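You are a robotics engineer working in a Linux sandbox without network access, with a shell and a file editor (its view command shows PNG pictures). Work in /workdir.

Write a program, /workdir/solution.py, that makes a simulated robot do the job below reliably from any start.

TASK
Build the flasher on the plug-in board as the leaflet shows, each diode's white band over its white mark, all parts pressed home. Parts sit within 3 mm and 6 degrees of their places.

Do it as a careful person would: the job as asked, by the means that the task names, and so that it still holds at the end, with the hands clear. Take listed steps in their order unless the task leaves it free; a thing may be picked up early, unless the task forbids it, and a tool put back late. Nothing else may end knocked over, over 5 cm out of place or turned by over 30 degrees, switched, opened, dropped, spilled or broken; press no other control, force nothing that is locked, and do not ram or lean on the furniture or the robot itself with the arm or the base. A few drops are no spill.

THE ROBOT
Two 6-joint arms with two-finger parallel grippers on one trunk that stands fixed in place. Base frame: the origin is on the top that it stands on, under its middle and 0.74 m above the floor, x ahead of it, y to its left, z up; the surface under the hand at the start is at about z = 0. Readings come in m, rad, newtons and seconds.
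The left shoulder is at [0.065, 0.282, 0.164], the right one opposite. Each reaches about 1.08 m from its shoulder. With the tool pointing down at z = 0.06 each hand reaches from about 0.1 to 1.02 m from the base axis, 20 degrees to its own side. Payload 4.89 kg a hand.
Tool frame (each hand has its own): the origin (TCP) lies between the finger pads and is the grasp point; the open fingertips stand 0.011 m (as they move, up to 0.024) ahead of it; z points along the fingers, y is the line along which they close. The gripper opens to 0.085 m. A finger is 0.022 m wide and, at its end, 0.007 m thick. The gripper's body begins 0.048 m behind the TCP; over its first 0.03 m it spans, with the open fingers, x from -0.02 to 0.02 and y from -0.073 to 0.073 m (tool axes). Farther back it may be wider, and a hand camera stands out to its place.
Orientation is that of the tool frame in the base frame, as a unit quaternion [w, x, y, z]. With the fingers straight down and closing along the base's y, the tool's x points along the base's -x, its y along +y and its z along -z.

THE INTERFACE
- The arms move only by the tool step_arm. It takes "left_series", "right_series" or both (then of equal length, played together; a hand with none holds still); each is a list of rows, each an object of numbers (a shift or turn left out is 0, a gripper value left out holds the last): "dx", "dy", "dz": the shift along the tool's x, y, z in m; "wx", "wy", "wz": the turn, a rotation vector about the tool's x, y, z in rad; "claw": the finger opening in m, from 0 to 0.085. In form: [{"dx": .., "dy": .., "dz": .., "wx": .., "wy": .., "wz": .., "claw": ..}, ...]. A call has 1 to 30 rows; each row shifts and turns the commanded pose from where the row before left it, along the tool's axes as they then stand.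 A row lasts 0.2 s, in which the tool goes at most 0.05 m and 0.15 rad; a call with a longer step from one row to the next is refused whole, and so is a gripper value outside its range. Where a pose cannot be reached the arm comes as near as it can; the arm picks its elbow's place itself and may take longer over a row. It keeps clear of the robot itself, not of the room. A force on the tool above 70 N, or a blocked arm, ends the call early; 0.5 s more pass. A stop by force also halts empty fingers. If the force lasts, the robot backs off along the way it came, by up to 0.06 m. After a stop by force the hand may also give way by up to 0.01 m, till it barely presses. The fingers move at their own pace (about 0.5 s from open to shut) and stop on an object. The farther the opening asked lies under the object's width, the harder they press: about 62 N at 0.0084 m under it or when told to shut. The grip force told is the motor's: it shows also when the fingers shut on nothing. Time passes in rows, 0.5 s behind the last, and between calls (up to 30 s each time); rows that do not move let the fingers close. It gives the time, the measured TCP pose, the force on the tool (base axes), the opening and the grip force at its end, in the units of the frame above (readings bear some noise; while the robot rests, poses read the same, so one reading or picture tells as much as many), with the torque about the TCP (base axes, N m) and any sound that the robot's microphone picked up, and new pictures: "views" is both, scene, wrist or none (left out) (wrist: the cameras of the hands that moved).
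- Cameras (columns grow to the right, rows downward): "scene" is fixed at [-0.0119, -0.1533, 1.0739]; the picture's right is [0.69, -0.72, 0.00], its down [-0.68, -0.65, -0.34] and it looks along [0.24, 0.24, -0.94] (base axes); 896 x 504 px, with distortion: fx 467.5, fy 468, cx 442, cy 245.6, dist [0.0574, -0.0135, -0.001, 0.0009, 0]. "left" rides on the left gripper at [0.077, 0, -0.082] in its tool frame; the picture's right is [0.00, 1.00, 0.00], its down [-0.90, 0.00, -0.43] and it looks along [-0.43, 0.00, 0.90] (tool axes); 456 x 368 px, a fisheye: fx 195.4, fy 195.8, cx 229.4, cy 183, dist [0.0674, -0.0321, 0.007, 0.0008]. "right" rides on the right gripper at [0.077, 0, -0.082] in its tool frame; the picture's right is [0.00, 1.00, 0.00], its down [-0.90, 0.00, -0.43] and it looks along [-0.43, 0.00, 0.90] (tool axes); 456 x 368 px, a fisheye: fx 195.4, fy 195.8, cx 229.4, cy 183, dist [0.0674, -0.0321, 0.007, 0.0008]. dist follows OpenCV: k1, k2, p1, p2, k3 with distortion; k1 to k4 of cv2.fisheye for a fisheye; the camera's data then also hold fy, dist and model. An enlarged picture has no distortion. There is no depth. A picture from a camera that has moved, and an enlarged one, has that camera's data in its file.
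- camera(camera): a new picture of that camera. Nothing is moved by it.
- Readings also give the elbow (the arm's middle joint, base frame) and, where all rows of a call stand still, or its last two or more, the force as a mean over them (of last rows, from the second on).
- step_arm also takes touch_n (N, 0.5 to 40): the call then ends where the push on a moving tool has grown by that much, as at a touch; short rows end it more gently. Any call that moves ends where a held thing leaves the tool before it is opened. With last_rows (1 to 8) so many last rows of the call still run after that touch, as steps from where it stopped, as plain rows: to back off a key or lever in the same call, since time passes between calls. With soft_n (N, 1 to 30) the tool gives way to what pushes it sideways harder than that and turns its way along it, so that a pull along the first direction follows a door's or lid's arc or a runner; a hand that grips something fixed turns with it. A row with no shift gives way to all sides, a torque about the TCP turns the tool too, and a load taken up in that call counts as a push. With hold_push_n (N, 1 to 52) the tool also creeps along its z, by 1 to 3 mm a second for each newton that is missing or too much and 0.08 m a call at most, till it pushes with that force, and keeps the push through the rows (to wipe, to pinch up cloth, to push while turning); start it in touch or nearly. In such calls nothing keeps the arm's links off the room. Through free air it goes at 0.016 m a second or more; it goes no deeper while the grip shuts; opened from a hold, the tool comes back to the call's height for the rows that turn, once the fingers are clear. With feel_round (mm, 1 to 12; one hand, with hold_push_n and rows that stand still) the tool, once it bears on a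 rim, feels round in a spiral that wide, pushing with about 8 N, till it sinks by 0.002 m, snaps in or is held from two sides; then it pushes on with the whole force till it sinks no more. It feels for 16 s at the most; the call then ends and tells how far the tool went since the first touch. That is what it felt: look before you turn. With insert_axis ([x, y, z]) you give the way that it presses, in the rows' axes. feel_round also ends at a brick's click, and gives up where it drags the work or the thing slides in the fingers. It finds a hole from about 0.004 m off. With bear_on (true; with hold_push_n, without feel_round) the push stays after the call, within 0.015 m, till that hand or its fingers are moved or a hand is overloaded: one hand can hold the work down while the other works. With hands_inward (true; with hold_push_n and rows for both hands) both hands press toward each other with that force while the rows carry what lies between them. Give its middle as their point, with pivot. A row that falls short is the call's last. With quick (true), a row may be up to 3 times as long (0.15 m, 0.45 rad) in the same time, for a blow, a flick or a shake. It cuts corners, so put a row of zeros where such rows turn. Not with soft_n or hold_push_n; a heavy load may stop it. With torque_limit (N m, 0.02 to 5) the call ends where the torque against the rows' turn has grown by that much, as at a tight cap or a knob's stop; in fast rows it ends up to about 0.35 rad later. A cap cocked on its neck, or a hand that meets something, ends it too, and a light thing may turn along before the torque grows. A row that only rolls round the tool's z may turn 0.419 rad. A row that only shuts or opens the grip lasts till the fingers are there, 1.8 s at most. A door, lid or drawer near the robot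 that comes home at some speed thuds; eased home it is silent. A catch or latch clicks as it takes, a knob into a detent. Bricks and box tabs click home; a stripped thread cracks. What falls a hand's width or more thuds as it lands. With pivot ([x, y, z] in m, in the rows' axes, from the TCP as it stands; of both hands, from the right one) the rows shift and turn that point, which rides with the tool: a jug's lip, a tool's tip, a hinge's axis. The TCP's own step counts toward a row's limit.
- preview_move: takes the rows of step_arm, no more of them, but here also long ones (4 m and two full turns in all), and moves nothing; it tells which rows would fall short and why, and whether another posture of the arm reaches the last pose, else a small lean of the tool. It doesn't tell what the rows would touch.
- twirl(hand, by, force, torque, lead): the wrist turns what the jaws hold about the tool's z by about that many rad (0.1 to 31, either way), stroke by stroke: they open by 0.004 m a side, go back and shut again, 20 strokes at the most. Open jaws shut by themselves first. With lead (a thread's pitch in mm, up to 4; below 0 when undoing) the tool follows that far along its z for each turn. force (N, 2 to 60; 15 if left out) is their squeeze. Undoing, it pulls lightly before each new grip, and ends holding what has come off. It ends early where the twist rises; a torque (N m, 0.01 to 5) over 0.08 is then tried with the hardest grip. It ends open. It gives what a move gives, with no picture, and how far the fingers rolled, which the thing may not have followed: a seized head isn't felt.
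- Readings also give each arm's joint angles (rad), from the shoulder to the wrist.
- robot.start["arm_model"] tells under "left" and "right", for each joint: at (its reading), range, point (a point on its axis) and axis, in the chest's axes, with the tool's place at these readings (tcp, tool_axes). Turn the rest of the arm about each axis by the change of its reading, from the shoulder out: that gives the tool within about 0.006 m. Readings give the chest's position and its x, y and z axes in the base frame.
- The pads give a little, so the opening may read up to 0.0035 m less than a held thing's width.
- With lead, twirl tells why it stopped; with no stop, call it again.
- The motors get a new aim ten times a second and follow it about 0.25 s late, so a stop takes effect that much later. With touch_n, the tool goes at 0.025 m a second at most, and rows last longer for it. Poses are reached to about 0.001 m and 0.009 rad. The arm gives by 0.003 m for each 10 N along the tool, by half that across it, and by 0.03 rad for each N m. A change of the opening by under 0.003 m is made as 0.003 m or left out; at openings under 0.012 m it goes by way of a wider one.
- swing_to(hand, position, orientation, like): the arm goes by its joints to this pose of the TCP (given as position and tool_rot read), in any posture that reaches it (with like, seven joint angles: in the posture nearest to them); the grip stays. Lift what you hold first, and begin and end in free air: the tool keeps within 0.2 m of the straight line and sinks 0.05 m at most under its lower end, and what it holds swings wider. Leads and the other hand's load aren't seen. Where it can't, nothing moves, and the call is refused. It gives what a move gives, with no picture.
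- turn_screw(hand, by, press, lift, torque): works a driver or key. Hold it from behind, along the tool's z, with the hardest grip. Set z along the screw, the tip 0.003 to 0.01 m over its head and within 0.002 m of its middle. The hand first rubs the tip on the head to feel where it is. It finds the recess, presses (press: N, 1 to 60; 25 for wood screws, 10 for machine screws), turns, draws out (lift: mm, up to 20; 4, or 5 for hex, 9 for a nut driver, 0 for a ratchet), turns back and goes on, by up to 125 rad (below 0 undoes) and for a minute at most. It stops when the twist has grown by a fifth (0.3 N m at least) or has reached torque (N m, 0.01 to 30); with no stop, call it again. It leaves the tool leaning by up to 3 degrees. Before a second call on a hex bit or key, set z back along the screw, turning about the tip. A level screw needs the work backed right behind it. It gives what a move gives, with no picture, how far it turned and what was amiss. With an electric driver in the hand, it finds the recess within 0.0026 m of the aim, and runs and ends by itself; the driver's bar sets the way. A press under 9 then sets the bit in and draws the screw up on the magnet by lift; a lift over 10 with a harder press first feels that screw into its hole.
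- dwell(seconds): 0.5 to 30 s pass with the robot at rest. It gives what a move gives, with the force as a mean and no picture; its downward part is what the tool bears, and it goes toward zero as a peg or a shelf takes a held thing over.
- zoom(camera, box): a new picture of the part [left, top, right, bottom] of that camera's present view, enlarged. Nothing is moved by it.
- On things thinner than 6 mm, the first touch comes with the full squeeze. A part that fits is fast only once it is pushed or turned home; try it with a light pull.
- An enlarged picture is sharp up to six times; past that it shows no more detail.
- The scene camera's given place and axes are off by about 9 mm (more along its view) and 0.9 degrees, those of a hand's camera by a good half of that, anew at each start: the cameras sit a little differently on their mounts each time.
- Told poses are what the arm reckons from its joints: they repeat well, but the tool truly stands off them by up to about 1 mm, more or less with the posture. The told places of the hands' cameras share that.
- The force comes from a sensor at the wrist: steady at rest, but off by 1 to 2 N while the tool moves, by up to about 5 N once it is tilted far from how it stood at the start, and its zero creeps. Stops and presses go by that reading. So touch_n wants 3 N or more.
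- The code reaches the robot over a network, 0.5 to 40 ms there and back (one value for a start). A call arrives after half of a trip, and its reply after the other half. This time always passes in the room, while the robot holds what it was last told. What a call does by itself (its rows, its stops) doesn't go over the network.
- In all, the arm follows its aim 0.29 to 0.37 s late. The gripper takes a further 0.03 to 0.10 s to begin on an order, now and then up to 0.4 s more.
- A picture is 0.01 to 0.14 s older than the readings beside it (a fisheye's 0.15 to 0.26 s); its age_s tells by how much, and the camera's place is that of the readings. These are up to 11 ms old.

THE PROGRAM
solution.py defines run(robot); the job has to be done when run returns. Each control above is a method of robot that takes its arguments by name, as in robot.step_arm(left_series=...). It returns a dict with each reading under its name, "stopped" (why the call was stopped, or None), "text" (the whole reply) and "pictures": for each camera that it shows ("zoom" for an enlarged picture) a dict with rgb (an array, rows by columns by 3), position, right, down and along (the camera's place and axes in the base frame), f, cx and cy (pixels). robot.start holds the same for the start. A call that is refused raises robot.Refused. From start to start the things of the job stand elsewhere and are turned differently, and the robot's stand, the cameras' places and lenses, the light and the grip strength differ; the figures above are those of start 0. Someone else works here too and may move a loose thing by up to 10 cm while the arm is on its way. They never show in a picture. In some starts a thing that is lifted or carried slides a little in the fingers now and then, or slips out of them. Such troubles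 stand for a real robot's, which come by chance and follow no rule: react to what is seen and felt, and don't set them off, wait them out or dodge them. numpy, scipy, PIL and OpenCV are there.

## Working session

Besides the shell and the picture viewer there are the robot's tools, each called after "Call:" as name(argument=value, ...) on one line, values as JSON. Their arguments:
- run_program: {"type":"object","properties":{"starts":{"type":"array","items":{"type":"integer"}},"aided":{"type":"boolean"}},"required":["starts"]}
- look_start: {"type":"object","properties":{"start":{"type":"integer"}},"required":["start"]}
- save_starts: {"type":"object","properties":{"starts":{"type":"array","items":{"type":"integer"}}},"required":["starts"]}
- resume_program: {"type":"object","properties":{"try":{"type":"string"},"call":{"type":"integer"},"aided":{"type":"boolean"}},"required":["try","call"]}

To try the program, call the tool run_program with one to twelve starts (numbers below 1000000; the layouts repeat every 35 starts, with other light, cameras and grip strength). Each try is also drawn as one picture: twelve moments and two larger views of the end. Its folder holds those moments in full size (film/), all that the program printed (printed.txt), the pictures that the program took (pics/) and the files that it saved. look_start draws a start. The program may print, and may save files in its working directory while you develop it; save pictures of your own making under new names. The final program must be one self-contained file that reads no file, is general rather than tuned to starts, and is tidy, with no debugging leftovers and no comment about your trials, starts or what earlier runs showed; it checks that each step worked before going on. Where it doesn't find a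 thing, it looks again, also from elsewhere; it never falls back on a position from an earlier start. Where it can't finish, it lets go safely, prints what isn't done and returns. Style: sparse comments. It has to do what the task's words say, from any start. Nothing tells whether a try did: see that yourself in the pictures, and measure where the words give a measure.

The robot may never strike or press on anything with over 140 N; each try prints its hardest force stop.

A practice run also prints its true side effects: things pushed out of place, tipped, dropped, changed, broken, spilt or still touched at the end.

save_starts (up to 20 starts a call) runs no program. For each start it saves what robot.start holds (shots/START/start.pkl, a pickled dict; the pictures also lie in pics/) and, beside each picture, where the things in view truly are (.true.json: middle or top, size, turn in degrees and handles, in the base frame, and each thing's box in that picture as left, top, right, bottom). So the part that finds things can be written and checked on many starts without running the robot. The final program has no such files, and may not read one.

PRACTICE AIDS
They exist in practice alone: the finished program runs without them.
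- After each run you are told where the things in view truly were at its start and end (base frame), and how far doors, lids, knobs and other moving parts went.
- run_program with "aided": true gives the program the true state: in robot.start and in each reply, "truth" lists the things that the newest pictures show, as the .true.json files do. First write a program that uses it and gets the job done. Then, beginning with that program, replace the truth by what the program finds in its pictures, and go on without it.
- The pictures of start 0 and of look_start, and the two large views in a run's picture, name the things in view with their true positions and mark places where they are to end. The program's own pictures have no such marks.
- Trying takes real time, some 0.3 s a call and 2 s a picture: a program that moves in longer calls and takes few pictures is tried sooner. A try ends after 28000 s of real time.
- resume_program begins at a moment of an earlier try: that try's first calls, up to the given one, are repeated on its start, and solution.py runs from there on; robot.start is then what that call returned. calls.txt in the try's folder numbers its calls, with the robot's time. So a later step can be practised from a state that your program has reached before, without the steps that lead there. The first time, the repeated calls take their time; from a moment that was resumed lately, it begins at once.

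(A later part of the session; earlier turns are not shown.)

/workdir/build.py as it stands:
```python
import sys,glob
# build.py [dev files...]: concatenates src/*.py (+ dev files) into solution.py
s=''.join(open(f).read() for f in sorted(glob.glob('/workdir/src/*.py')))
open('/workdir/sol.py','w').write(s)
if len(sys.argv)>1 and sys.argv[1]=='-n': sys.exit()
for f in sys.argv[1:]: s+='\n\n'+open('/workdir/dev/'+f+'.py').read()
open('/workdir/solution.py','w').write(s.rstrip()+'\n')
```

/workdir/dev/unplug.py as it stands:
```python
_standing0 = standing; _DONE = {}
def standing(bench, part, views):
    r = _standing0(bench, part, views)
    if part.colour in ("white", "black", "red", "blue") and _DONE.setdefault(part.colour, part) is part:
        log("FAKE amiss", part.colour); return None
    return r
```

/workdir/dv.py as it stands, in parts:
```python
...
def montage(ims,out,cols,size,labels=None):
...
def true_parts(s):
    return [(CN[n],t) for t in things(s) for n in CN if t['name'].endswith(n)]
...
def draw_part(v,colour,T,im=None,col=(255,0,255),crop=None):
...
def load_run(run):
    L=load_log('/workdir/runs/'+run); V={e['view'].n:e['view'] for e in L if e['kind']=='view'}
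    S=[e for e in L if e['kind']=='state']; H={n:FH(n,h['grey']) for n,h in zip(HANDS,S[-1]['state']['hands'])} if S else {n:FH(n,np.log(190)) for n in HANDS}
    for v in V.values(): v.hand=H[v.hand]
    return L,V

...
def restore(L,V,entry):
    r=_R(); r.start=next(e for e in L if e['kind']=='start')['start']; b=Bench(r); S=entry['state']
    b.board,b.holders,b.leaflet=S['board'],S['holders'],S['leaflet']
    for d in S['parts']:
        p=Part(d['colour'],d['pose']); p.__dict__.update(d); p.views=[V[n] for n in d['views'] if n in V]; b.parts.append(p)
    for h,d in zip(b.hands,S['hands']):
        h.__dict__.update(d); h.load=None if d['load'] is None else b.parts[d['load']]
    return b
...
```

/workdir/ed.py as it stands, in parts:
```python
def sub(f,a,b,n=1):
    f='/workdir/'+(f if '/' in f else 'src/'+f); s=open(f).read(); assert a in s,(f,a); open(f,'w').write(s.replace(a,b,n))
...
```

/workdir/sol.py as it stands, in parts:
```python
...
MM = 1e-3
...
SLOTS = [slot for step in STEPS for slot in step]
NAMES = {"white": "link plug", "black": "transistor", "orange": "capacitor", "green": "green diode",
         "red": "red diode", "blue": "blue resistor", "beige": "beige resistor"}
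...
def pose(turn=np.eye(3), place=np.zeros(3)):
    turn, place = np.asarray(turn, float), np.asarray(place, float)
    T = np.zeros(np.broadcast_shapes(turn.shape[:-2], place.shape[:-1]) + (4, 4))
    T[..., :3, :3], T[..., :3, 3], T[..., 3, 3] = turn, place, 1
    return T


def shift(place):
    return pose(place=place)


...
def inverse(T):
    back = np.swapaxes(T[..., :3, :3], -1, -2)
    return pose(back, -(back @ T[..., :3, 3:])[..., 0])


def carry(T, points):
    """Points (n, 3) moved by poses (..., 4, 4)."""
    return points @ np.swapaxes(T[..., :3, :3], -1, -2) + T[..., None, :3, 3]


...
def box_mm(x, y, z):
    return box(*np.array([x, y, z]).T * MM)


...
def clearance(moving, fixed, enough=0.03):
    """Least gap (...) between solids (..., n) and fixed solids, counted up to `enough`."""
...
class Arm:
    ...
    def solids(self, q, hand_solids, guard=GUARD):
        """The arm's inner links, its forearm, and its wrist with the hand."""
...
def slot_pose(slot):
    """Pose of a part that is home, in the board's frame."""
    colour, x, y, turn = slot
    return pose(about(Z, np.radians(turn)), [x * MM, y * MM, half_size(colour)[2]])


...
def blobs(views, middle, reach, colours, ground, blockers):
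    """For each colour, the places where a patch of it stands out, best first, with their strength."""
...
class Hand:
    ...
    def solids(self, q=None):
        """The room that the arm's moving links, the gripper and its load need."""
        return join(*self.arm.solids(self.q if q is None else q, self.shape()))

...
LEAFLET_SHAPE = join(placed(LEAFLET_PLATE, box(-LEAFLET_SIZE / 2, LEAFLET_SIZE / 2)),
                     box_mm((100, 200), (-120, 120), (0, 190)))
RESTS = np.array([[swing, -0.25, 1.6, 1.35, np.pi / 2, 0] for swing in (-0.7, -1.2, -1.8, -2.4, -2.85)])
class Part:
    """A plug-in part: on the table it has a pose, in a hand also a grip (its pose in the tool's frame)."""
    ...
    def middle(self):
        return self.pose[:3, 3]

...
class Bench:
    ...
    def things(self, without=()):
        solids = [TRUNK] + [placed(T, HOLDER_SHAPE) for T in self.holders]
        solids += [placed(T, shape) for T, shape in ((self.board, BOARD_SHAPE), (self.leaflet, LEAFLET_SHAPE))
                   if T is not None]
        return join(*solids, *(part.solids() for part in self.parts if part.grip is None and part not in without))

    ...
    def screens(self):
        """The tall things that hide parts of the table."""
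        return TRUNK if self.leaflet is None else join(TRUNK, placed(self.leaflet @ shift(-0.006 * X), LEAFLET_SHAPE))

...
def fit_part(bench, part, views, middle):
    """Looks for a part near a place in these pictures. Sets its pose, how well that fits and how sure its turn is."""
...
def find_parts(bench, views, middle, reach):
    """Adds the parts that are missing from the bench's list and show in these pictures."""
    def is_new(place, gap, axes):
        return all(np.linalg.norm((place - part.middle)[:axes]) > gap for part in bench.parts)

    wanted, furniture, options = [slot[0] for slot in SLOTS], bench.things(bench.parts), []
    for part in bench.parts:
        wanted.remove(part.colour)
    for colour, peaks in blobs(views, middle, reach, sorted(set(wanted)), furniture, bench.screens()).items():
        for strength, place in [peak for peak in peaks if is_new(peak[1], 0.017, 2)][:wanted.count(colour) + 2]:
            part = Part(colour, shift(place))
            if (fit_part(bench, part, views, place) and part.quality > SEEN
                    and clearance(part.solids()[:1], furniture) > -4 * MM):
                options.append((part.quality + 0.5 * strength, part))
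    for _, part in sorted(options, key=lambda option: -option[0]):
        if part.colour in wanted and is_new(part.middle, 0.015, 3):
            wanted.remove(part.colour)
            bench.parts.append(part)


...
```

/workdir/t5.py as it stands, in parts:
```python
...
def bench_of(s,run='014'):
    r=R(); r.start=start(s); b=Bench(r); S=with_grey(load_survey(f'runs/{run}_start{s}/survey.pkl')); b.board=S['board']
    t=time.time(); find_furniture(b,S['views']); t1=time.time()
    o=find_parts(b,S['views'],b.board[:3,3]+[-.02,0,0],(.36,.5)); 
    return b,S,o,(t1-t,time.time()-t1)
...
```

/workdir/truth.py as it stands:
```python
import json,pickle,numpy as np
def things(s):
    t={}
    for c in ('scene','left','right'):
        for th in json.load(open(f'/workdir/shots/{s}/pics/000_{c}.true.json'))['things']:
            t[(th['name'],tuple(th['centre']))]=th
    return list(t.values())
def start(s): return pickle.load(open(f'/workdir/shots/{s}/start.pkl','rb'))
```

```bash
cd /workdir
grep "parts 1[123]" runs/045_start128/log.txt | head -4 | cut -c1-420; cat src/50_fit.py
```

```text
[134 740s]   parts 11 [('blu', 0.55, 18), ('blu', 0.54, 27), ('bei', 0.55, 23), ('ora', 0.54, 28), ('whi', 0.68, 4), ('bei', 0.52, 21), ('ora', 0.51, 4), ('whi', 0.64, 6), ('bla', 0.58, 0), ('gre', 0.44, 17), ('red', 0.41, 14)]
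[241 810s]   parts 12 [('blu', 0.55, 33), ('blu', 0.54, 42), ('bei', 0.55, 32), ('ora', 0.54, 34), ('whi', 0.68, 4), ('bei', 0.52, 34), ('ora', 0.51, 4), ('whi', 0.64, 6), ('bla', 0.58, 0), ('gre', 0.44, 30), ('red', 0.41, 27), ('bla', 0.66, 0)]
[357 873s]   parts 12 [('blu', 0.55, 38), ('blu', 0.54, 52), ('bei', 0.55, 36), ('ora', 0.54, 37), ('whi', 0.68, 4), ('bei', 0.52, 41), ('ora', 0.51, 4), ('whi', 0.64, 6), ('bla', 0.58, 0), ('gre', 0.44, 37), ('red', 0.41, 37), ('bla', 0.66, 0)]
[466 947s]   parts 13 [('blu', 0.55, 45), ('blu', 0.54, 58), ('bei', 0.55, 42), ('ora', 0.54, 45), ('whi', 0.68, 4), ('bei', 0.52, 53), ('ora', 0.51, 4), ('whi', 0.64, 6), ('bla', 0.58, 0), ('gre', 0.44, 43), ('red', 0.41, 39), ('bla', 0.66, 0), ('whi', 0.73, 6)]
# ---------------------------------------------------------------- finding parts in pictures

# Colours against the board's grey: log(red / green), log(blue / green), log(green).
PALETTE = {"white": (0.02, 0, 0.23), "black": (0.02, 0.03, -1.05), "orange": (0.55, -0.66, -0.33),
           "green": (-0.7, -0.41, -0.28), "red": (0.93, -0.03, -0.83), "blue": (-0.37, 0.55, -0.57),
           "beige": (0.09, -0.19, 0.09), "mat": (-0.25, -0.11, -0.38), "table": (0.14, -0.2, -0.2),
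           "holder": (0.21, -0.3, -0.17), "holder's side": (0.33, -0.48, -0.8), "board": (0, 0, 0)}
SEEN, SURE = 0.15, 5
BAND = 7 * MM
ROUNDING = 1.2 * MM
FLIPS = pose(np.array([np.eye(3), about(X, np.pi), about(Y, np.pi), about(Z, np.pi)]))


def likeness(tone, *colours):
    """For each of these colours, how likely it is at each pixel."""
    u, v, light = tone[..., 0] - tone[..., 1], tone[..., 2] - tone[..., 1], tone[..., 1]
    odds = {}
    for name, (mean_u, mean_v, mean_light) in PALETTE.items():
        depth = float(np.hypot(mean_u, mean_v))
        cos, sin = (mean_u / depth, mean_v / depth) if depth else (1.0, 0.0)
        paler = (u * cos + v * sin - depth) / (0.04 + 0.25 * depth)
        hue = (v * cos - u * sin) / (0.035 + 0.07 * depth)
        brighter = np.maximum((light - mean_light) / (0.3 if name == "black" else 0.16), (mean_light - light) / 0.5)
        odds[name] = (1 + (paler ** 2 + hue ** 2 + brighter ** 2) / 8) ** -6
    total = sum(odds.values()) + 1e-3
    return [odds[colour] / total for colour in colours]


def edge_maps(tone):
    """Thin edges, sorted into eight directions."""
    dx, dy = cv2.Sobel(tone, cv2.CV_32F, 1, 0) / 8, cv2.Sobel(tone, cv2.CV_32F, 0, 1) / 8
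    xx, yy, xy = (dx * dx).sum(-1), (dy * dy).sum(-1), (dx * dy).sum(-1)
    strength, angle = np.sqrt(np.hypot(xx - yy, 2 * xy)), 0.5 * np.arctan2(2 * xy, xx - yy)
    rows, columns = np.mgrid[:len(tone), :len(tone)].astype(np.float32)
    ahead, behind = (cv2.remap(strength, columns + side * np.cos(angle), rows + side * np.sin(angle), cv2.INTER_LINEAR)
                     for side in (1, -1))
    thin = strength ** 2 / (strength ** 2 + 0.04 ** 2) * ((strength >= ahead) & (strength >= behind))
    off = (angle[..., None] + np.pi / 2 - np.arange(8, dtype=np.float32) * np.pi / 8 + np.pi / 2) % np.pi - np.pi / 2
    return thin[..., None] * np.exp(-(off / 0.4) ** 2)


def box_edges(half, count):
    """Points along the nine edges that are seen from the box's positive corner, with the axis of each."""
    points, axes = [], []
    for axis, (a, b) in itertools.product(range(3), ((1, 1), (1, -1), (-1, 1))):
        for share in (np.arange(count) + 0.5) / count * 2 - 1:
            points.append(np.roll([0.9 * share, a, b], axis) * half)
            axes.append(axis)
    return np.array(points), np.array(axes)


class Evidence:
    """What several pictures show of one spot, as maps on which poses of a part of one colour are scored."""

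    CELL, SIDE = 0.6 * MM, 160

    def __init__(self, views, colour, middle, blockers, shaded=False):
        self.views, self.colour, self.middle, self.half = views, colour, middle, half_size(colour)
        self.shaded = shaded
        self.blockers = [join(view.robot, blockers) for view in views]
        ticks = (np.arange(self.SIDE) - self.SIDE / 2) * self.CELL
        plane = grid(ticks, ticks, [0])[:, [1, 0, 2]]
        cameras, depths, colours, edges = [], [], [], []
        self.distances = np.array([np.linalg.norm(middle - view.eye) for view in views], np.float32)
        for view, distance, solids in zip(views, self.distances, self.blockers):
            cameras.append(pose(axes_from(middle - view.eye, view.camera[:3, 0]), view.eye))
            points = carry(cameras[-1], plane + distance * Z).reshape(self.SIDE, self.SIDE, 3)
            tone = view.sample(view.tone(max(0.6, 0.55 * self.CELL * view.f / view.project(middle)[1])), points)
            depth = first_hit(view.eye, points[::2, ::2] - view.eye, solids).repeat(2, 0).repeat(2, 1) * distance
            depths.append(np.where(view.shows(points, 2), depth, 0))
            own, white, board = likeness(tone, colour, "white", "board")
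            colours.append(np.dstack([own, white + 0.6 * board]))
            edges.append(edge_maps(tone))
        self.cameras, self.depth = inverse(np.array(cameras)), np.array(depths, np.float32).ravel()
        self.colours = [np.array([cv2.GaussianBlur(c, (0, 0), blur) for c in colours]).ravel() for blur in (3, 1)]
        self.edges = [np.array([np.minimum(cv2.GaussianBlur(e, (0, 0), blur) * blur * 2.3, 1) for e in edges]).ravel()
                      for blur in (3, 1.2)]
        self.edge_points, self.edge_axes = box_edges(self.half, 4)
        self.face_axes = np.repeat(np.arange(3), 16)
        ticks = np.array([-0.8, -0.3, 0.3, 0.8])
        self.face_points = np.concatenate([np.roll(grid([1], ticks, ticks), axis, 1) for axis in range(3)]) * self.half

    def cells(self, local, points):
        """Map cells of points given in the part's frame, and whether they are in the open."""
        seen = points.astype(np.float32) @ np.swapaxes(local[..., :3, :3], -1, -2) + local[..., None, :3, 3]
        scale = self.distances[:, None, None] / self.CELL / seen[..., 2]
        x, y = (np.clip(seen[..., k] * scale + self.SIDE / 2 + 0.5, 0, self.SIDE - 1).astype(int) for k in (0, 1))
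        cells = (np.arange(len(self.views))[:, None, None] * self.SIDE + y) * self.SIDE + x
        return cells, self.depth[cells] > seen[..., 2] - 1.5 * MM

    def score(self, poses, level=1, pins=False, share=False):
        """How well poses explain the pictures: by the outline, the colour of the faces and, if asked, the pins."""
        local = (self.cameras[:, None] @ poses).astype(np.float32)
        toward = -unit((local[..., None, :3, 3] @ local[..., :3, :3])[..., 0, :])
        sides = np.sign(toward)[..., None, :]
        slant = np.sqrt(np.maximum(1 - toward ** 2, 0))
        bins = np.round(np.arctan2(local[..., 1, :3], local[..., 0, :3]) / (np.pi / 8)).astype(int) % 8
        cells, shown = self.cells(local, self.edge_points * sides)
        weights = [shown * (slant * self.half / 2 / MM)[..., self.edge_axes]]
        values = [self.edges[level][cells * 8 + bins[..., self.edge_axes]] - 0.25]
        points = self.face_points * sides
        cells, shown = self.cells(local, points)
        band = (points[..., 0] < BAND - self.half[0]) & (self.colour in DIODES)
        worth = 0.03 * (not self.shaded or self.colour not in ("white", "beige", "black"))
        weights.append(shown * (np.abs(toward) * self.half.prod() / self.half * worth / MM ** 2)[..., self.face_axes])
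        values.append(self.colours[level][cells * 2 + band] - 0.4)
        if pins:
            x, y, below, side = np.array([(x, y, below * MM, side) for x, y in pin_places(self.colour)
                                          for below in (3, 6, 9, 12) for side in (-1, 1)]).T
            across = unit(np.cross(toward, Z))[..., None, :] * (side * 0.9 * PIN_RADIUS)[:, None]
            points = np.c_[x, y, -self.half[2] - below] + across
            cells, shown = self.cells(local, points)
            passing = points[..., :2] + toward[..., None, :2] * (below / np.maximum(toward[..., 2:], 1e-3))[..., None]
            weights.append((shown & (np.abs(passing) > self.half[:2] + MM).any(-1)) * 3 * slant[..., 2:])
            values.append(self.edges[1][cells * 8 + bins[..., 2:]] - 0.3)
        totals = [(weight * value).sum((0, 2)) for weight, value in zip(weights, values)]
        if share:
            return [total / (0.7 * weight.sum((0, 2)) + 15 * len(self.views)) for total, weight in zip(totals, weights)]
        return sum(totals) / len(self.views)

    def climb(self, poses, judge, rounds, count=40):
        """Improves each pose by random steps that shrink."""
        for level, step, turn in rounds:
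            steps = RNG.normal(size=(len(poses), count, 6)) * np.repeat([step * MM, np.radians(turn)], 3)
            steps *= RNG.random(steps.shape) < 0.6
            steps[:, 0] = 0
            trials = poses[:, None] @ nudge(steps)
            scores = judge(trials.reshape(-1, 4, 4), level).reshape(len(poses), count)
            poses = trials[np.arange(len(poses)), scores.argmax(1)]
        return poses, scores.max(1)

    def search(self, ground):
        """The best pose of a part that rests on the ground near the middle, and the scores of its flips."""
        tips = np.c_[pin_places(self.colour), np.full(len(pin_places(self.colour)), -self.half[2] - PIN_LENGTH + MM)]
        corners = grid(*np.c_[-self.half, self.half])
        ground = ground[point_gaps(self.middle, ground) < 0.06]

        def judge(poses, level, pins=False):
            gaps = point_gaps(carry(poses, corners), ground).min((1, 2))
            if pins:
                ends = point_gaps(carry(poses, tips), ground).min(1)
                upright, lowest = poses[:, 2, 2] > 0.99, ends.min(1)
                gaps = np.minimum(gaps, np.where(upright, np.minimum(ends[:, 0], lowest.clip(0)), lowest))
            sunk, afloat = np.maximum(-gaps / MM - 1.5, 0), np.maximum(gaps / MM - 3, 0)
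            return self.score(poses, level, pins) - 2.5 * sunk - pins * afloat

        ticks = np.arange(-3, 4) * 3 * MM
        places = self.middle * [1, 1, 0] + grid(ticks, ticks, [0])
        floor, seeds = floor_at(self.middle, ground), []
        for turn, height in ((about(X, np.pi / 2), self.half[1]), (about(Y, np.pi / 2), self.half[0]),
                             (np.eye(3), self.half[2]), (np.eye(3), self.half[2] + PIN_LENGTH)):
            yaws = np.arange(0, 2 * np.pi if self.colour in DIODES else np.pi, np.pi / 12)
            trials = pose((about(Z, yaws) @ turn)[:, None], places + (floor + height) * Z).reshape(-1, 4, 4)
            seeds.append(distinct(trials, judge(trials, 0), 3))
        trials = pose(Rotation.from_quat(RNG.normal(size=(2000, 4))).as_matrix(),
                      self.middle * [1, 1, 0] + (floor + 0.019) * Z + RNG.normal(size=(2000, 3)) * 4 * MM)
        seeds.append(distinct(trials, judge(trials, 0), 10))
        rounds = [(0, 2.5, 9)] * 3 + [(0, 1.5, 6)] * 2 + [(1, 1, 4)] * 2
        poses = distinct(*self.climb(np.concatenate(seeds), judge, rounds), 4)
        if self.colour == "black":
            swaps = pose(np.array([np.eye(3), about(Z, np.pi / 2), about(X, np.pi / 2), about(Y, np.pi / 2)]))
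            poses = np.concatenate([poses[1:], poses[0] @ swaps])
        poses = self.climb(poses, judge, [(0, 1.5, 4), (1, 1, 4), (1, 1, 3), (1, 0.6, 2), (1, 0.4, 1.5)])[0]
        trials = (poses[:, None] @ FLIPS).reshape(-1, 4, 4)
        trials = trials[np.argsort(-judge(trials, 1, True))[:4]]
        poses, scores = self.climb(trials, lambda poses, level: judge(poses, level, True), [(1, 0.6, 2), (1, 0.3, 1)])
        best = self.polish(poses[scores.argmax()])
        scores = judge(best @ FLIPS, 1, True)
        return self.settle(best @ FLIPS[scores.argmax()], floor), scores[scores.argmax() ^ np.arange(4)]

    def polish(self, start, spread=(4, 4, 4, 12, 12, 12), reaches=(2, 1.2, 0.8, 0.6), slack=None):
        """Fits the body's edges exactly. `spread` (mm, degrees) tells how well the starting pose is known."""
        prior = np.r_[np.multiply(spread, np.repeat([MM, np.pi / 180], 3)),
                      np.repeat(np.full(len(self.views), 0.5) if slack is None else slack, 2) * MM]
        values, (edge_points, axes) = np.zeros(len(prior)), box_edges(self.half - ROUNDING, 8)
        images = [view.soft(max(0.6, 0.2 * MM * view.f / view.project(self.middle)[1])) for view in self.views]
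        for reach in np.multiply(reaches, MM):
            T, rows, misses, weights = start @ nudge(values[:6]), [], [], []
            for k, view in enumerate(self.views):
                eye = carry(inverse(T), view.eye[None])[0]
                inner, along = edge_points * np.sign(eye), np.eye(3)[axes]
                outward = np.sign(inner) * (1 - along)
                normal = unit(np.cross(along, eye - inner))
                normal *= np.sign((normal * outward).sum(1, keepdims=True) + 1e-9)
                facing = (outward * eye > self.half).sum(1)
                points = inner + ROUNDING * np.where(facing[:, None] == 2, unit(outward), normal)
                places, normal_world = carry(T, points), normal @ T[:3, :3].T
                keep = (facing > 0) & view.shows(places, 4) & (np.abs(unit(eye)[axes]) < 0.97)
                for side in (-MM, MM):
                    rays = places + side * normal_world - view.eye
                    keep &= first_hit(view.eye, rays, self.blockers[k]) > 1 - 2 * MM / self.distances[k]
                drift = self.cameras[k, :2, :3]
                ticks = np.arange(-24, 25) * reach / 12
                lines = (places + values[6 + 2 * k:8 + 2 * k] @ drift)[:, None] + ticks[:, None] * normal_world[:, None]
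                profile = sum(view.sample(images[k], lines + step * MM * (along @ T[:3, :3].T)[:, None])
                              for step in (-0.7, 0, 0.7)) / 3
                profile /= profile.mean(1, keepdims=True)
                slope = np.linalg.norm(profile[:, 4:] - profile[:, :-4], axis=-1) / (reach / 3 / MM)
                peaks = (slope[:, 1:-1] >= slope[:, :-2]) & (slope[:, 1:-1] >= slope[:, 2:])
                merit = peaks * slope[:, 1:-1] / (slope[:, 1:-1] + 0.2) * np.exp(-0.5 * (ticks[3:-3] / reach) ** 2)
                row = np.zeros((len(points), len(prior)))
                row[:, :6] = np.c_[normal, np.cross(points, normal)]
                row[:, 6 + 2 * k:8 + 2 * k] = normal_world @ drift.T
                rows.append(row)
                misses.append(ticks[3:-3][merit.argmax(1)])
                weights.append(keep * merit.max(1) * np.where(facing == 2, 0.5, 1))
            rows, misses, weights = map(np.concatenate, (rows, misses, weights))
            step = np.zeros(len(values))
            for _ in range(4):
                weight = weights / (1 + ((misses - rows @ step) / (0.5 * reach)) ** 2) / (0.5 * MM) ** 2
                step = np.linalg.solve(rows.T * weight @ rows + np.diag(prior ** -2),
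                                       rows.T @ (weight * misses) - values / prior ** 2)
            values += step
        return start @ nudge(values[:6])

    def quality(self, T):
        edges, colour = np.ravel(self.score(T[None], share=True))
        return float(edges if self.shaded else edges + 0.3 * min(colour, 0.3) + min(colour + 0.1, 0))

    def settle(self, T, floor):
        """Lays a pose flat on the floor if it nearly lies so."""
        k = np.argmax(np.abs(T[2, :3]))
        up = T[:3, k] * np.sign(T[2, k])
        height = floor + self.half[k] + (PIN_LENGTH if k == 2 and T[2, 2] > 0 and T[2, 3] - floor > 0.02 else 0)
        if up[2] < np.cos(np.radians(5.5)) or abs(T[2, 3] - height) > 2.5 * MM:
            return T
        flat = pose(rotation(np.cross(up, Z)) @ T[:3, :3], np.r_[T[:2, 3], height])
        return self.polish(flat, np.r_[3 - 2.7 * np.eye(3)[k], 0.15 + 5 * np.eye(3)[k]], (1, 0.6))


def distinct(poses, scores, count):
    """The best poses that differ from each other."""
    poses, chosen = poses[np.argsort(-scores)[:300]], []
    while len(poses) and len(chosen) < count:
        chosen.append(poses[0])
        gap, angle = apart(poses, (poses[0] @ FLIPS)[:, None])
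        poses = poses[(gap[0] > 5 * MM) | (angle.min(0) > 0.35)]
    return np.array(chosen)


def fit_outline(views, guess, outline, inward, channel, reach, swing):
    """The level pose near a guess at which a thing's outline stands out most in one mix of the colour channels."""
    views = [view for view in views if view.shows(carry(guess, outline)).sum() > 2]
    images, best = [view.tone(1) @ np.float32(channel) for view in views], guess
    ticks = np.linspace(-1, 1, 9)
    while views and reach > MM:
        x, y, turn = grid(ticks * reach, ticks * reach, ticks * swing).T
        trials = best @ pose(about(Z, turn), np.c_[x, y, 0 * x])
        inner, outer = (carry(trials, outline + side * inward * max(reach / 5, MM)) for side in (1, -1))
        score = -20 * sum(apart(trials, guess) * np.array([[1], [0.1]]))
        for view, image in zip(views, images):
            middle = carry(best, outline)
            seen = view.shows(middle, 5) & view.open_to(middle)
            if seen.any():
                score += np.tanh((view.sample(image, inner[:, seen]) - view.sample(image, outer[:, seen])) / 0.4).sum(1)
        best, reach, swing = trials[score.argmax()], reach / 2, swing / 1.8
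    return best


def rectangle(half_x, half_y, count):
    """Points round a rectangle, with the inward direction at each."""
    share = np.linspace(-0.95, 0.95, count)
    points = np.r_[grid([-half_x, half_x], share * half_y, [0]), grid(share * half_x, [-half_y, half_y], [0])]
    return points, -np.sign(points) * (np.abs(points) >= [half_x, half_y, 1])


def fit_holder(views, guess, reach, swing):
    outline, inward = rectangle(*HOLDER_SIZE[:2] / 2, 16)
    return fit_outline(views, guess, outline + HOLDER_SIZE[2] / 2 * Z, inward, (1, 0, 0), reach, swing)


def fit_leaflet(views, guess):
    outline, inward = rectangle(LEAFLET_SIZE[2] / 2, LEAFLET_SIZE[1] / 2, 16)
    upright = LEAFLET_PLATE @ pose(about(Y, -np.pi / 2))
    outline, inward = carry(upright, outline), inward @ upright[:3, :3].T
    low = outline[:, 2] < 0.16
    return fit_outline(views, guess, outline[low], inward[low], (-1.5, 0, 2), 0.18, 0.25)


def overhead(views, points, blockers):
    """The median of what the pictures show at these points of a level, where nothing hides them."""
    count, layers = np.zeros(points.shape[:2], int), np.full((8,) + points.shape, np.nan, np.float32)
    for view in views:
        seen = view.shows(points) & (count < len(layers))
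        if seen.any():
            seen[seen] = view.open_to(points[seen], blockers)
            layers[(count[seen], *np.nonzero(seen))] = view.sample(view.tone(1), points)[seen]
            count += seen
    layers.sort(0)
    middle = [np.take_along_axis(layers, k[None, ..., None], 0)[0] for k in (np.maximum(count - 1, 0) // 2, count // 2)]
    return np.nan_to_num(sum(middle) / 2), count > 0


def blobs(views, middle, reach, colours, ground, blockers):
    """For each colour, the places where a patch of it stands out, best first, with their strength."""
    cell = 2 * MM
    xs, ys = (np.arange(-half, half, cell) for half in reach)
    points = middle * [1, 1, 0] + grid(xs, ys, [0.019])
    points[:, 2] += 0.024 * (point_gaps(points - 0.005 * Z, ground).min(1) < -4 * MM)
    points = points.reshape(len(xs), len(ys), 3)
    tone, known = overhead(views, points, blockers)

    def mean(image, blur):
        return cv2.GaussianBlur(image * known, (0, 0), blur) / (cv2.GaussianBlur(np.float32(known), (0, 0), blur) + 0.1)

    lighter = np.tanh((mean(tone[..., 1] + 1, 2) - mean(tone[..., 1] + 1, 12)) / 0.15)
    found = {}
    for colour, likely in zip(colours, likeness(tone, *colours)):
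        if colour in ("white", "beige"):
            likely = likely * (0.5 + 0.5 * lighter)
        strength = (mean(likely, 3.5) - 0.8 * mean(likely, 14)) * known
        peaks = np.nonzero((strength >= cv2.dilate(strength, np.ones((11, 11), np.uint8))) & (strength > 0.1))
        found[colour] = sorted(zip(strength[peaks], points[peaks]), key=lambda peak: -peak[0])
    return found


def views_of(views, middle, blockers):
    """The sharpest picture of a spot from each place that has it in the open."""
    corners = middle + grid([-0.02, 0.02], [-0.02, 0.02], [0])
    showing = [view for view in views if view.shows(corners).all() and view.open_to(corners, blockers).sum() >= 2]
    return list({tuple(view.eye.round(2)): view for view in sorted(showing, key=lambda view: view.f)}.values())
```

```bash
cd /workdir; cat > t17.py <<'E'
from dv import *
L,V=load_run('045_start128')
b=restore(L,V,[e for e in L if e['kind']=='state'][0])
for lo,hi in ((0,134),(134,241),(241,357)):
    views=[e['view'] for e in L if e['kind']=='view' and e['by']=='survey' and lo<e['call']<=hi]
    if lo==0:
        for v in views: v.camera=v.camera
    keep=b.parts; b.parts=[]
    furn=b.things(); bl=blobs(views,b.board[:3,3]-0.02*X,(0.36,0.5),['white','black'],furn,b.screens())
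    for c in bl:
        print(c,[(round(float(s),2),(p[:2]*1e3).round().tolist()) for s,p in bl[c][:6]])
    for sl in SLOTS[:5]:
        H=b.board@slot_pose(sl); p=Part(sl[0],H); ok=fit_part(b,p,views,H[:3,3]*[1,1,0]+.043*Z)
        print('  ',sl,(H[:2,3]*1e3).round(),ok,round(p.quality,2),(np.array(p.middle-H[:3,3])*1e3).round(),p.pose[2,:3].round(1),round(float(clearance(p.solids()[:1],furn))*1e3,1))
    b.parts=keep
E
python3 t17.py
```

```text
white [(0.37, [181.0, -113.0]), (0.36, [497.0, 129.0]), (0.36, [181.0, -17.0]), (0.34, [597.0, -187.0]), (0.32, [493.0, -39.0]), (0.32, [495.0, 65.0])]
black [(0.54, [91.0, -227.0]), (0.53, [-37.0, -395.0]), (0.47, [225.0, -141.0]), (0.29, [-57.0, 19.0]), (0.27, [229.0, 53.0]), (0.27, [225.0, 37.0])]
   ('white', -46, 0, 90) [233. -61.] True 0.64 [0. 0. 0.] [ 0. -0.  1.] 0.0
   ('white', -96, 48, 90) [183. -13.] True 0.57 [0. 1. 0.] [ 0. -0.  1.] -0.0
   ('white', -96, -48, 90) [ 183. -109.] True 0.63 [0. 0. 0.] [-0. -0.  1.] 0.0
   ('black', -62, 106, 0) [217.  45.] True 0.42 [ 0.  1. -0.] [-0. -0.  1.] -0.1
   ('black', -62, -94, 0) [ 217. -155.] True 0.56 [ 0. -0. -0.] [-0. -0.  1.] -0.0
white [(0.36, [183.0, -5.0]), (0.35, [495.0, 57.0]), (0.34, [181.0, -111.0]), (0.33, [491.0, -107.0]), (0.32, [493.0, -33.0]), (0.32, [487.0, -251.0])]
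black [(0.53, [-67.0, -351.0]), (0.48, [221.0, 27.0]), (0.38, [-101.0, -337.0]), (0.34, [617.0, -291.0]), (0.33, [-77.0, 11.0]), (0.32, [-101.0, -23.0])]
   ('white', -46, 0, 90) [233. -61.] True 0.66 [0. 0. 0.] [0. 0. 1.] 0.2
   ('white', -96, 48, 90) [183. -13.] True 0.65 [1. 0. 0.] [-0.  0.  1.] 0.1
   ('white', -96, -48, 90) [ 183. -109.] True 0.64 [ 0. -0.  0.] [-0.  0.  1.] 0.1
   ('black', -62, 106, 0) [217.  45.] True 0.62 [ 0. -0.  0.] [-0. -0.  1.] 0.1
   ('black', -62, -94, 0) [ 217. -155.] True 0.67 [ 1. -0.  0.] [0. 0. 1.] 0.1
white [(0.41, [497.0, 125.0]), (0.39, [183.0, -111.0]), (0.37, [183.0, -9.0]), (0.36, [493.0, -33.0]), (0.35, [495.0, 45.0]), (0.33, [491.0, -111.0])]
black [(0.51, [7.0, -129.0]), (0.44, [-69.0, -17.0]), (0.41, [213.0, 29.0]), (0.32, [45.0, -105.0]), (0.27, [229.0, -147.0]), (0.22, [205.0, -149.0])]
   ('white', -46, 0, 90) [233. -61.] True 0.62 [ 0. -0.  0.] [-0.  0.  1.] 0.0
   ('white', -96, 48, 90) [183. -13.] True 0.67 [1. 0. 0.] [-0. -0.  1.] 0.1
   ('white', -96, -48, 90) [ 183. -109.] True 0.65 [ 0. -0.  0.] [-0. -0.  1.] 0.2
   ('black', -62, 106, 0) [217.  45.] True 0.67 [ 1. -0.  0.] [ 0. -0.  1.] 0.2
   ('black', -62, -94, 0) [ 217. -155.] True 0.71 [ 1. -0.  0.] [0. 0. 1.] 0.1
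```

```bash
cd /workdir; cat t5.py | head -20; cat > t18.py <<'E'
from t5 import *
for s in map(int,sys.argv[1:]):
    b,views=bench_of(s)[:2]
    if isinstance(views,dict): views=views['views']
    true=[np.array(t['centre']) for c,t in true_parts(s)]; known=b.parts; furn=b.things(b.parts); b.parts=[]; out=[]; t0=time.time(); n=0
    for c,peaks in blobs(views,b.board[:3,3]-0.02*X,(0.36,0.5),sorted(NAMES),furn,b.screens()).items():
        cnt=sum(x[0]==c for x in SLOTS)
        for rank,(st,pl) in enumerate(peaks[:cnt+8]):
            p=Part(c,shift(pl)); n+=1
            if not fit_part(b,p,views,pl): continue
            near=min(known,key=lambda k:np.linalg.norm(k.middle-p.middle)); d=np.linalg.norm(near.middle-p.middle)
            if p.quality>.08 and not (near.colour==c and d<.015): out.append((c[:3],rank-cnt,round(p.quality,2),near.colour[:3] if d<.015 else '-'))
    print(s,n,round(time.time()-t0),'true min',round(min(k.quality for k in known),2),out)
E
for a in "4 23 0" "6 18" "22 24 13" "9 31"; do OMP_NUM_THREADS=1 python3 t18.py $a > "v/t18_${a// /_}.txt" 2>&1 & done; wait; cat v/t18_*.txt | cut -c1-400
```

```text
from dv import *
import sys,time
class R: pass
def bench_of(s,run='014'):
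    r=R(); r.start=start(s); b=Bench(r); S=with_grey(load_survey(f'runs/{run}_start{s}/survey.pkl')); b.board=S['board']
    t=time.time(); find_furniture(b,S['views']); t1=time.time()
    o=find_parts(b,S['views'],b.board[:3,3]+[-.02,0,0],(.36,.5)); 
    return b,S,o,(t1-t,time.time()-t1)
if __name__=='__main__':
  ims=[];lab=[]
  for s in map(int,sys.argv[1:] or SURV):
    b,S,o,tt=bench_of(s); T=things(s)
    out=[]
    for h in b.holders:
        t=[t for t in T if t['name']=='parts holder' and np.linalg.norm(t['centre']-h[:3,3])<.1]
        if not t: continue
        t=t[0]
        out.append((((h[:3,3]-t['centre'])[:2]*1e3).round(1).tolist(),round(np.degrees(heading(h))-90-t['yaw'],1)))
    t=[t for t in T if t['name']=='flasher leaflet'][0]
    print(s,len(b.parts),np.round(tt,1),out,'leaf',(carry(inverse(b.leaflet),np.array([t['centre']]))[0,:2]*1e3).round(),round(np.degrees(heading(b.leaflet))-90-t['yaw'],1))
22 32 32 true min 0.28 [('blu', 2, 0.09, '-'), ('blu', 5, 0.09, '-'), ('whi', 0, 0.21, '-'), ('whi', 2, 0.25, '-'), ('whi', 3, 0.29, '-'), ('whi', 4, 0.34, '-'), ('whi', 5, 0.27, '-'), ('whi', 6, 0.32, '-'), ('whi', 7, 0.37, '-')]
24 36 30 true min 0.41 [('whi', 0, 0.24, '-'), ('whi', 1, 0.34, '-'), ('whi', 2, 0.31, '-'), ('whi', 3, 0.15, '-'), ('whi', 4, 0.25, '-'), ('whi', 5, 0.25, '-'), ('whi', 6, 0.21, '-'), ('whi', 7, 0.29, '-')]
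13 37 18 true min 0.41 [('bei', 0, 0.31, '-'), ('whi', 3, 0.3, '-'), ('whi', 5, 0.28, '-'), ('whi', 7, 0.24, '-')]
4 36 30 true min 0.3 [('whi', 0, 0.36, '-'), ('whi', 1, 0.35, '-'), ('whi', 2, 0.35, '-'), ('whi', 3, 0.38, '-'), ('whi', 4, 0.37, '-'), ('whi', 7, 0.33, '-')]
23 37 31 true min 0.37 [('whi', 0, 0.3, '-'), ('whi', 1, 0.36, '-'), ('whi', 2, 0.27, '-'), ('whi', 3, 0.24, '-'), ('whi', 4, 0.35, '-'), ('whi', 5, 0.23, '-'), ('whi', 6, 0.31, '-')]
0 42 18 true min 0.31 [('blu', 2, 0.13, '-'), ('whi', 0, 0.44, '-'), ('whi', 2, 0.26, '-'), ('whi', 3, 0.43, '-'), ('whi', 4, 0.35, '-'), ('whi', 5, 0.4, '-'), ('whi', 6, 0.4, '-'), ('whi', 7, 0.38, '-')]
6 35 36 true min 0.4 [('whi', 2, 0.34, '-'), ('whi', 3, 0.35, '-'), ('whi', 4, 0.39, '-'), ('whi', 5, 0.29, '-'), ('whi', 6, 0.31, '-'), ('whi', 7, 0.18, '-')]
18 39 29 true min 0.31 [('bei', -1, 0.37, '-'), ('bei', 0, 0.64, '-'), ('whi', 0, 0.45, '-'), ('whi', 1, 0.33, '-'), ('whi', 2, 0.31, '-'), ('whi', 4, 0.3, '-'), ('whi', 5, 0.3, '-'), ('whi', 7, 0.34, '-')]
9 35 31 true min 0.4 [('gre', 1, 0.18, '-'), ('whi', 1, 0.33, '-'), ('whi', 2, 0.38, '-'), ('whi', 3, 0.38, '-'), ('whi', 4, 0.41, '-'), ('whi', 5, 0.38, '-'), ('whi', 6, 0.28, '-'), ('whi', 7, 0.39, '-')]
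31 30 27 true min 0.23 [('whi', 0, 0.1, '-'), ('whi', 1, 0.3, '-'), ('whi', 2, 0.33, '-'), ('whi', 3, 0.26, '-'), ('whi', 4, 0.25, '-'), ('whi', 5, 0.21, '-'), ('whi', 6, 0.28, '-'), ('whi', 7, 0.27, '-')]
```

```bash
cd /workdir; sed -i 's/if p.quality>.08 and not (near.colour==c and d<.015): out.append((c\[:3\],rank-cnt,round(p.quality,2),/if p.quality>.12 and clearance(p.solids()[:1],furn)>-4*MM and not (near.colour==c and d<.015): out.append((c[:3],rank-cnt,round(p.quality,2),(carry(inverse(b.leaflet),p.middle[None])[0]*1e3).round().tolist(),round(float(clearance(p.solids()[:1],furn))*1e3,1),/' t18.py
for a in "4 23 0" "6 18" "22 24 13" "9 31"; do OMP_NUM_THREADS=1 python3 t18.py $a > "v/t18_${a// /_}.txt" 2>&1 & done; wait; cat v/t18_*.txt | cut -c1-600
```

```text
22 32 29 true min 0.28 []
24 36 36 true min 0.41 []
13 37 20 true min 0.41 [('bei', 0, 0.31, [44.0, -201.0, 17.0], 9.0, '-')]
4 36 30 true min 0.3 []
23 37 34 true min 0.37 []
0 42 21 true min 0.31 [('blu', 2, 0.13, [-334.0, -488.0, 15.0], 30.0, '-')]
6 35 36 true min 0.4 []
18 39 31 true min 0.31 [('bei', -1, 0.37, [-453.0, 32.0, 9.0], 30.0, '-'), ('bei', 0, 0.64, [84.0, -183.0, 29.0], 30.0, '-')]
9 35 30 true min 0.4 []
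31 30 31 true min 0.23 []
```

```bash
cd /workdir; cat > t19.py <<'E'
from t5 import *
ims=[];lab=[]
for s in (18,13):
    b,S=bench_of(s)[:2]; views=S['views']
    print(s,'true',[np.round(carry(inverse(b.leaflet),np.array([t['centre']]))[0]*1e3).tolist() for c,t in true_parts(s) if c=='beige'])
    print('  known',[(np.round(carry(inverse(b.leaflet),p.middle[None])[0]*1e3).tolist(),round(p.quality,2)) for p in b.parts if p.colour=='beige'])
    furn=b.things(b.parts); b.parts=[]
    for st,pl in blobs(views,b.board[:3,3]-0.02*X,(0.36,0.5),['beige'],furn,b.screens())['beige'][:4]:
        p=Part('beige',shift(pl)); ok=fit_part(b,p,views,pl)
        print('   ',round(st,2),np.round(carry(inverse(b.leaflet),p.middle[None])[0]*1e3).tolist(),ok,round(p.quality,2),len(p.views))
        for v in p.views[:2]: ims.append(draw_part(v,'beige',p.pose,crop=200)); lab.append(f'{s} {st:.2f} q{p.quality:.2f}')
montage(ims,'v/a.png',8,200,lab)
E
python3 t19.py
```

```text
18 true [[-456.0, 39.0, 9.0], [-61.0, -162.0, 9.0]]
  known [([-60.0, -169.0, 9.0], 0.51), ([67.0, -186.0, 20.0], 0.59)]
    0.53 [-60.0, -169.0, 9.0] True 0.51 6
    0.5 [-453.0, 32.0, 9.0] True 0.37 6
    0.13 [81.0, -183.0, 22.0] True 0.62 2
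    0.12 [-55.0, -85.0, 13.0] True -0.13 6
13 true [[-47.0, 113.0, 10.0], [-317.0, -82.0, 10.0]]
  known [([-317.0, -90.0, 10.0], 0.51), ([-49.0, 105.0, 9.0], 0.47)]
    0.61 [-317.0, -90.0, 10.0] True 0.52 6
    0.56 [-48.0, 105.0, 10.0] True 0.46 6
    0.18 [55.0, -201.0, 15.0] True 0.28 2
    0.13 [10.0, -191.0, 10.0] True 0.04 7
```

View /workdir/v/a.png

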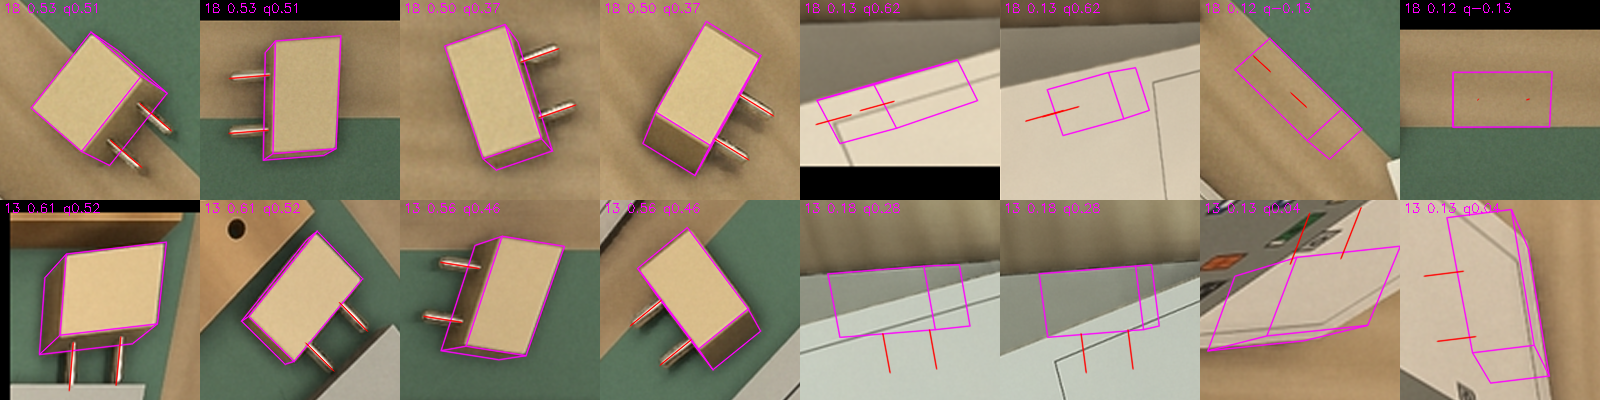

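```bash
cd /workdir; python3 - <<'E'
from ed import *
sub('70_bench.py','''                     box_mm((100, 200), (-120, 120), (0, 190)))''','''                     box_mm((100, 200), (-120, 120), (0, 190)), box_mm((45, 200), (-210, 210), (0, 60)))''')
sub('76_find.py','wanted.count(colour) + 2]','wanted.count(colour) + 6]')
sub('76_find.py','part.quality + 0.5 * strength','part.quality + strength')
E
python3 build.py -n; cat > t18.py <<'E'
from t5 import *
import sol
for s in map(int,sys.argv[1:]):
    b,S,_,tt=bench_of(s); views=S['views']; true=true_parts(s)
    bad=[(p.colour,(p.middle*1e3).round().tolist()) for p in b.parts if not any(c==p.colour and np.linalg.norm(t['centre']-p.middle)<.014 for c,t in true)]
    known=b.parts; furn=b.things(b.parts); b.parts=[]; out=[]; tr=[]
    for c,peaks in blobs(views,b.board[:3,3]-0.02*X,(0.36,0.5),sorted(NAMES),furn,b.screens()).items():
        cnt=sum(x[0]==c for x in SLOTS)
        for rank,(st,pl) in enumerate(peaks[:cnt+6]):
            p=Part(c,shift(pl))
            if not fit_part(b,p,views,pl): continue
            near=min(known,key=lambda k:np.linalg.norm(k.middle-p.middle)); d=np.linalg.norm(near.middle-p.middle)
            if near.colour==c and d<.015: tr.append(round(p.quality+float(st),2))
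            elif p.quality>.1 and clearance(p.solids()[:1],furn)>-4*MM: out.append((c[:3],round(float(st),2),round(p.quality,2),(carry(inverse(b.leaflet),p.middle[None])[0]*1e3).round().tolist(),near.colour[:3] if d<.015 else '-'))
    print(s,len(known),round(tt[1]),'bad',bad,'lowest true',sorted(tr)[:3],'false',out)
E
rm v/t18_*; for a in "4 23 0" "6 18" "22 24 13" "9 31"; do OMP_NUM_THREADS=1 python3 t18.py $a > "v/t18_${a// /_}.txt" 2>&1 & done; wait; cat v/t18_*.txt | cut -c1-600
```

```text
22 13 29 bad [] lowest true [0.68, 0.77, 0.84] false [('blu', 0.37, 0.11, [-285.0, -498.0, 12.0], '-'), ('blu', 0.31, 0.11, [-250.0, -498.0, 13.0], '-')]
24 13 33 bad [] lowest true [0.89, 0.93, 0.94] false []
13 13 19 bad [] lowest true [0.8, 0.92, 0.97] false [('bei', 0.12, 0.22, [31.0, -202.0, 21.0], '-')]
4 13 30 bad [] lowest true [0.74, 0.82, 0.83] false []
23 13 31 bad [] lowest true [1.04, 1.06, 1.11] false []
0 13 18 bad [] lowest true [0.87, 0.9, 0.96] false [('blu', 0.57, 0.12, [-334.0, -488.0, 15.0], '-')]
6 13 33 bad [] lowest true [0.91, 0.95, 1.03] false []
18 13 30 bad [] lowest true [0.74, 0.78, 0.87] false []
9 13 36 bad [('white', [230.0, 410.0, 9.0])] lowest true [0.95, 1.03, 1.1] false []
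31 13 28 bad [] lowest true [0.64, 0.83, 0.92] false []
```

```bash
cd /workdir
python3 -c "
from dv import *
print([(c,t['centre']) for c,t in true_parts(9) if c=='white'])"; python3 build.py log unplug
```

```text
[('white', [0.494, 0.217, 0.009]), ('white', [0.144, -0.02, 0.009])]
```

Call:
run_program(starts=[53,58])

```text
start 53: the program ran to its end; ended at 1245 s after 764 calls; force stops 0; side effects: none; picture: runs/046_start53/film.png
truly, at the start (base frame, m): white link plug middle [0.189, 0.274, 0.009], turned -123.0 degrees; beige resistor middle [0.109, -0.068, 0.009], turned 105.0 degrees; red diode middle [0.338, 0.349, 0.009], turned -153.0 degrees; orange capacitor middle [0.411, 0.297, 0.009], turned 107.0 degrees; blue resistor middle [0.23, 0.331, 0.009], turned -4.0 degrees; white link plug middle [0.494, 0.148, 0.009], turned -129.0 degrees; black transistor middle [0.145, 0.179, 0.015], turned -77.0 degrees; orange capacitor middle [0.302, -0.225, 0.013], turned -13.0 degrees; blue resistor middle [0.08, -0.207, 0.009], turned 44.0 degrees; green diode middle [0.349, -0.423, 0.009], turned -28.0 degrees; white link plug middle [0.496, -0.112, 0.009], turned 62.0 degrees; beige resistor middle [0.509, -0.258, 0.009], turned 93.0 degrees; black transistor middle [0.347, -0.339, 0.026], turned -88.0 degrees; flasher leaflet middle [0.658, -0.091, 0.133], turned -88.0 degrees; parts holder middle [0.33, 0.19, 0.01], turned -90.0 degrees; parts holder middle [0.315, -0.309, 0.01], turned -88.0 degrees
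truly, at the end (base frame, m): white link plug middle [0.284, -0.06, 0.028], turned -90.0 degrees; beige resistor middle [0.398, 0.04, 0.028], turned -90.0 degrees; red diode middle [0.348, 0.04, 0.028], turned -90.0 degrees; orange capacitor middle [0.312, 0.002, 0.028], turned 90.0 degrees; blue resistor middle [0.398, -0.025, 0.028], turned -90.0 degrees; white link plug middle [0.234, -0.012, 0.028], turned 90.0 degrees; black transistor middle [0.268, 0.046, 0.028], turned -90.0 degrees; orange capacitor middle [0.312, -0.122, 0.028], turned -90.0 degrees; blue resistor middle [0.398, -0.095, 0.028], turned 90.0 degrees; green diode middle [0.348, -0.16, 0.028], turned -90.0 degrees; white link plug middle [0.234, -0.108, 0.028], turned 90.0 degrees; beige resistor middle [0.398, -0.16, 0.028], turned 90.0 degrees; black transistor middle [0.268, -0.154, 0.028], turned -90.0 degrees; horseshoe core middle [0.43, -0.745, 0.036], turned -86.0 degrees; thumb nut middle [0.305, -0.68, 0.007], turned -90.0 degrees
truly, parts that move: teal kit box lid flap turns from 90 (shut) to 0 (open) degrees: 0 at the start, 0 to 0 on the way, 0 at the end
seated 13 cpu 74 wall 988 robot 1245 {'stuck': 4, 'feel': 1}

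start 58: the program ran to its end; ended at 1350 s after 804 calls; force stops 0; side effects: none; picture: runs/046_start58/film.png
truly, at the start (base frame, m): white link plug middle [0.372, 0.297, 0.009], turned -77.0 degrees; beige resistor middle [0.294, 0.104, 0.016], turned 0.0 degrees; red diode middle [0.105, -0.004, 0.009], turned 5.0 degrees; orange capacitor middle [0.33, 0.101, 0.009], turned 180.0 degrees; blue resistor middle [0.255, 0.331, 0.009], turned 35.0 degrees; white link plug middle [0.398, 0.107, 0.009], turned -90.0 degrees; black transistor middle [0.442, 0.073, 0.015], turned -173.0 degrees; orange capacitor middle [0.117, -0.193, 0.009], turned -82.0 degrees; blue resistor middle [0.051, -0.218, 0.009], turned -89.0 degrees; green diode middle [0.099, -0.103, 0.009], turned -146.0 degrees; white link plug middle [0.441, -0.182, 0.009], turned -74.0 degrees; beige resistor middle [0.355, -0.22, 0.009], turned -26.0 degrees; black transistor middle [0.303, -0.223, 0.016], turned -25.0 degrees; flasher leaflet middle [0.585, -0.062, 0.133], turned -91.0 degrees
truly, at the end (base frame, m): white link plug middle [0.234, -0.06, 0.028], turned -90.0 degrees; beige resistor middle [0.348, 0.04, 0.028], turned -90.0 degrees; red diode middle [0.298, 0.04, 0.028], turned -90.0 degrees; orange capacitor middle [0.262, -0.122, 0.028], turned 90.0 degrees; blue resistor middle [0.348, -0.025, 0.028], turned -90.0 degrees; white link plug middle [0.184, -0.108, 0.028], turned -90.0 degrees; black transistor middle [0.218, 0.046, 0.028], turned -90.0 degrees; orange capacitor middle [0.262, 0.002, 0.028], turned -90.0 degrees; blue resistor middle [0.348, -0.095, 0.028], turned 90.0 degrees; green diode middle [0.298, -0.16, 0.028],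 turned -90.0 degrees; white link plug middle [0.184, -0.012, 0.028], turned -90.0 degrees; beige resistor middle [0.348, -0.16, 0.028], turned -90.0 degrees; black transistor middle [0.218, -0.154, 0.028], turned -90.0 degrees; horseshoe core middle [0.38, -0.745, 0.036], turned -86.0 degrees
truly, parts that move: teal kit box left lid wing turns from 90 (shut) to 0 (open) degrees: 0 at the start, 0 to 0 on the way, 0 at the end; teal kit box lid turns from 90 (shut) to 0 (open) degrees: 0 at the start, 0 to 0 on the way, 0 at the end; teal kit box lid flap turns from 90 (shut) to 0 (open) degrees: 0 at the start, 0 to 0 on the way, 0 at the end
seated 13 cpu 88 wall 1109 robot 1350 {'feel': 3, 'stuck': 2}
```

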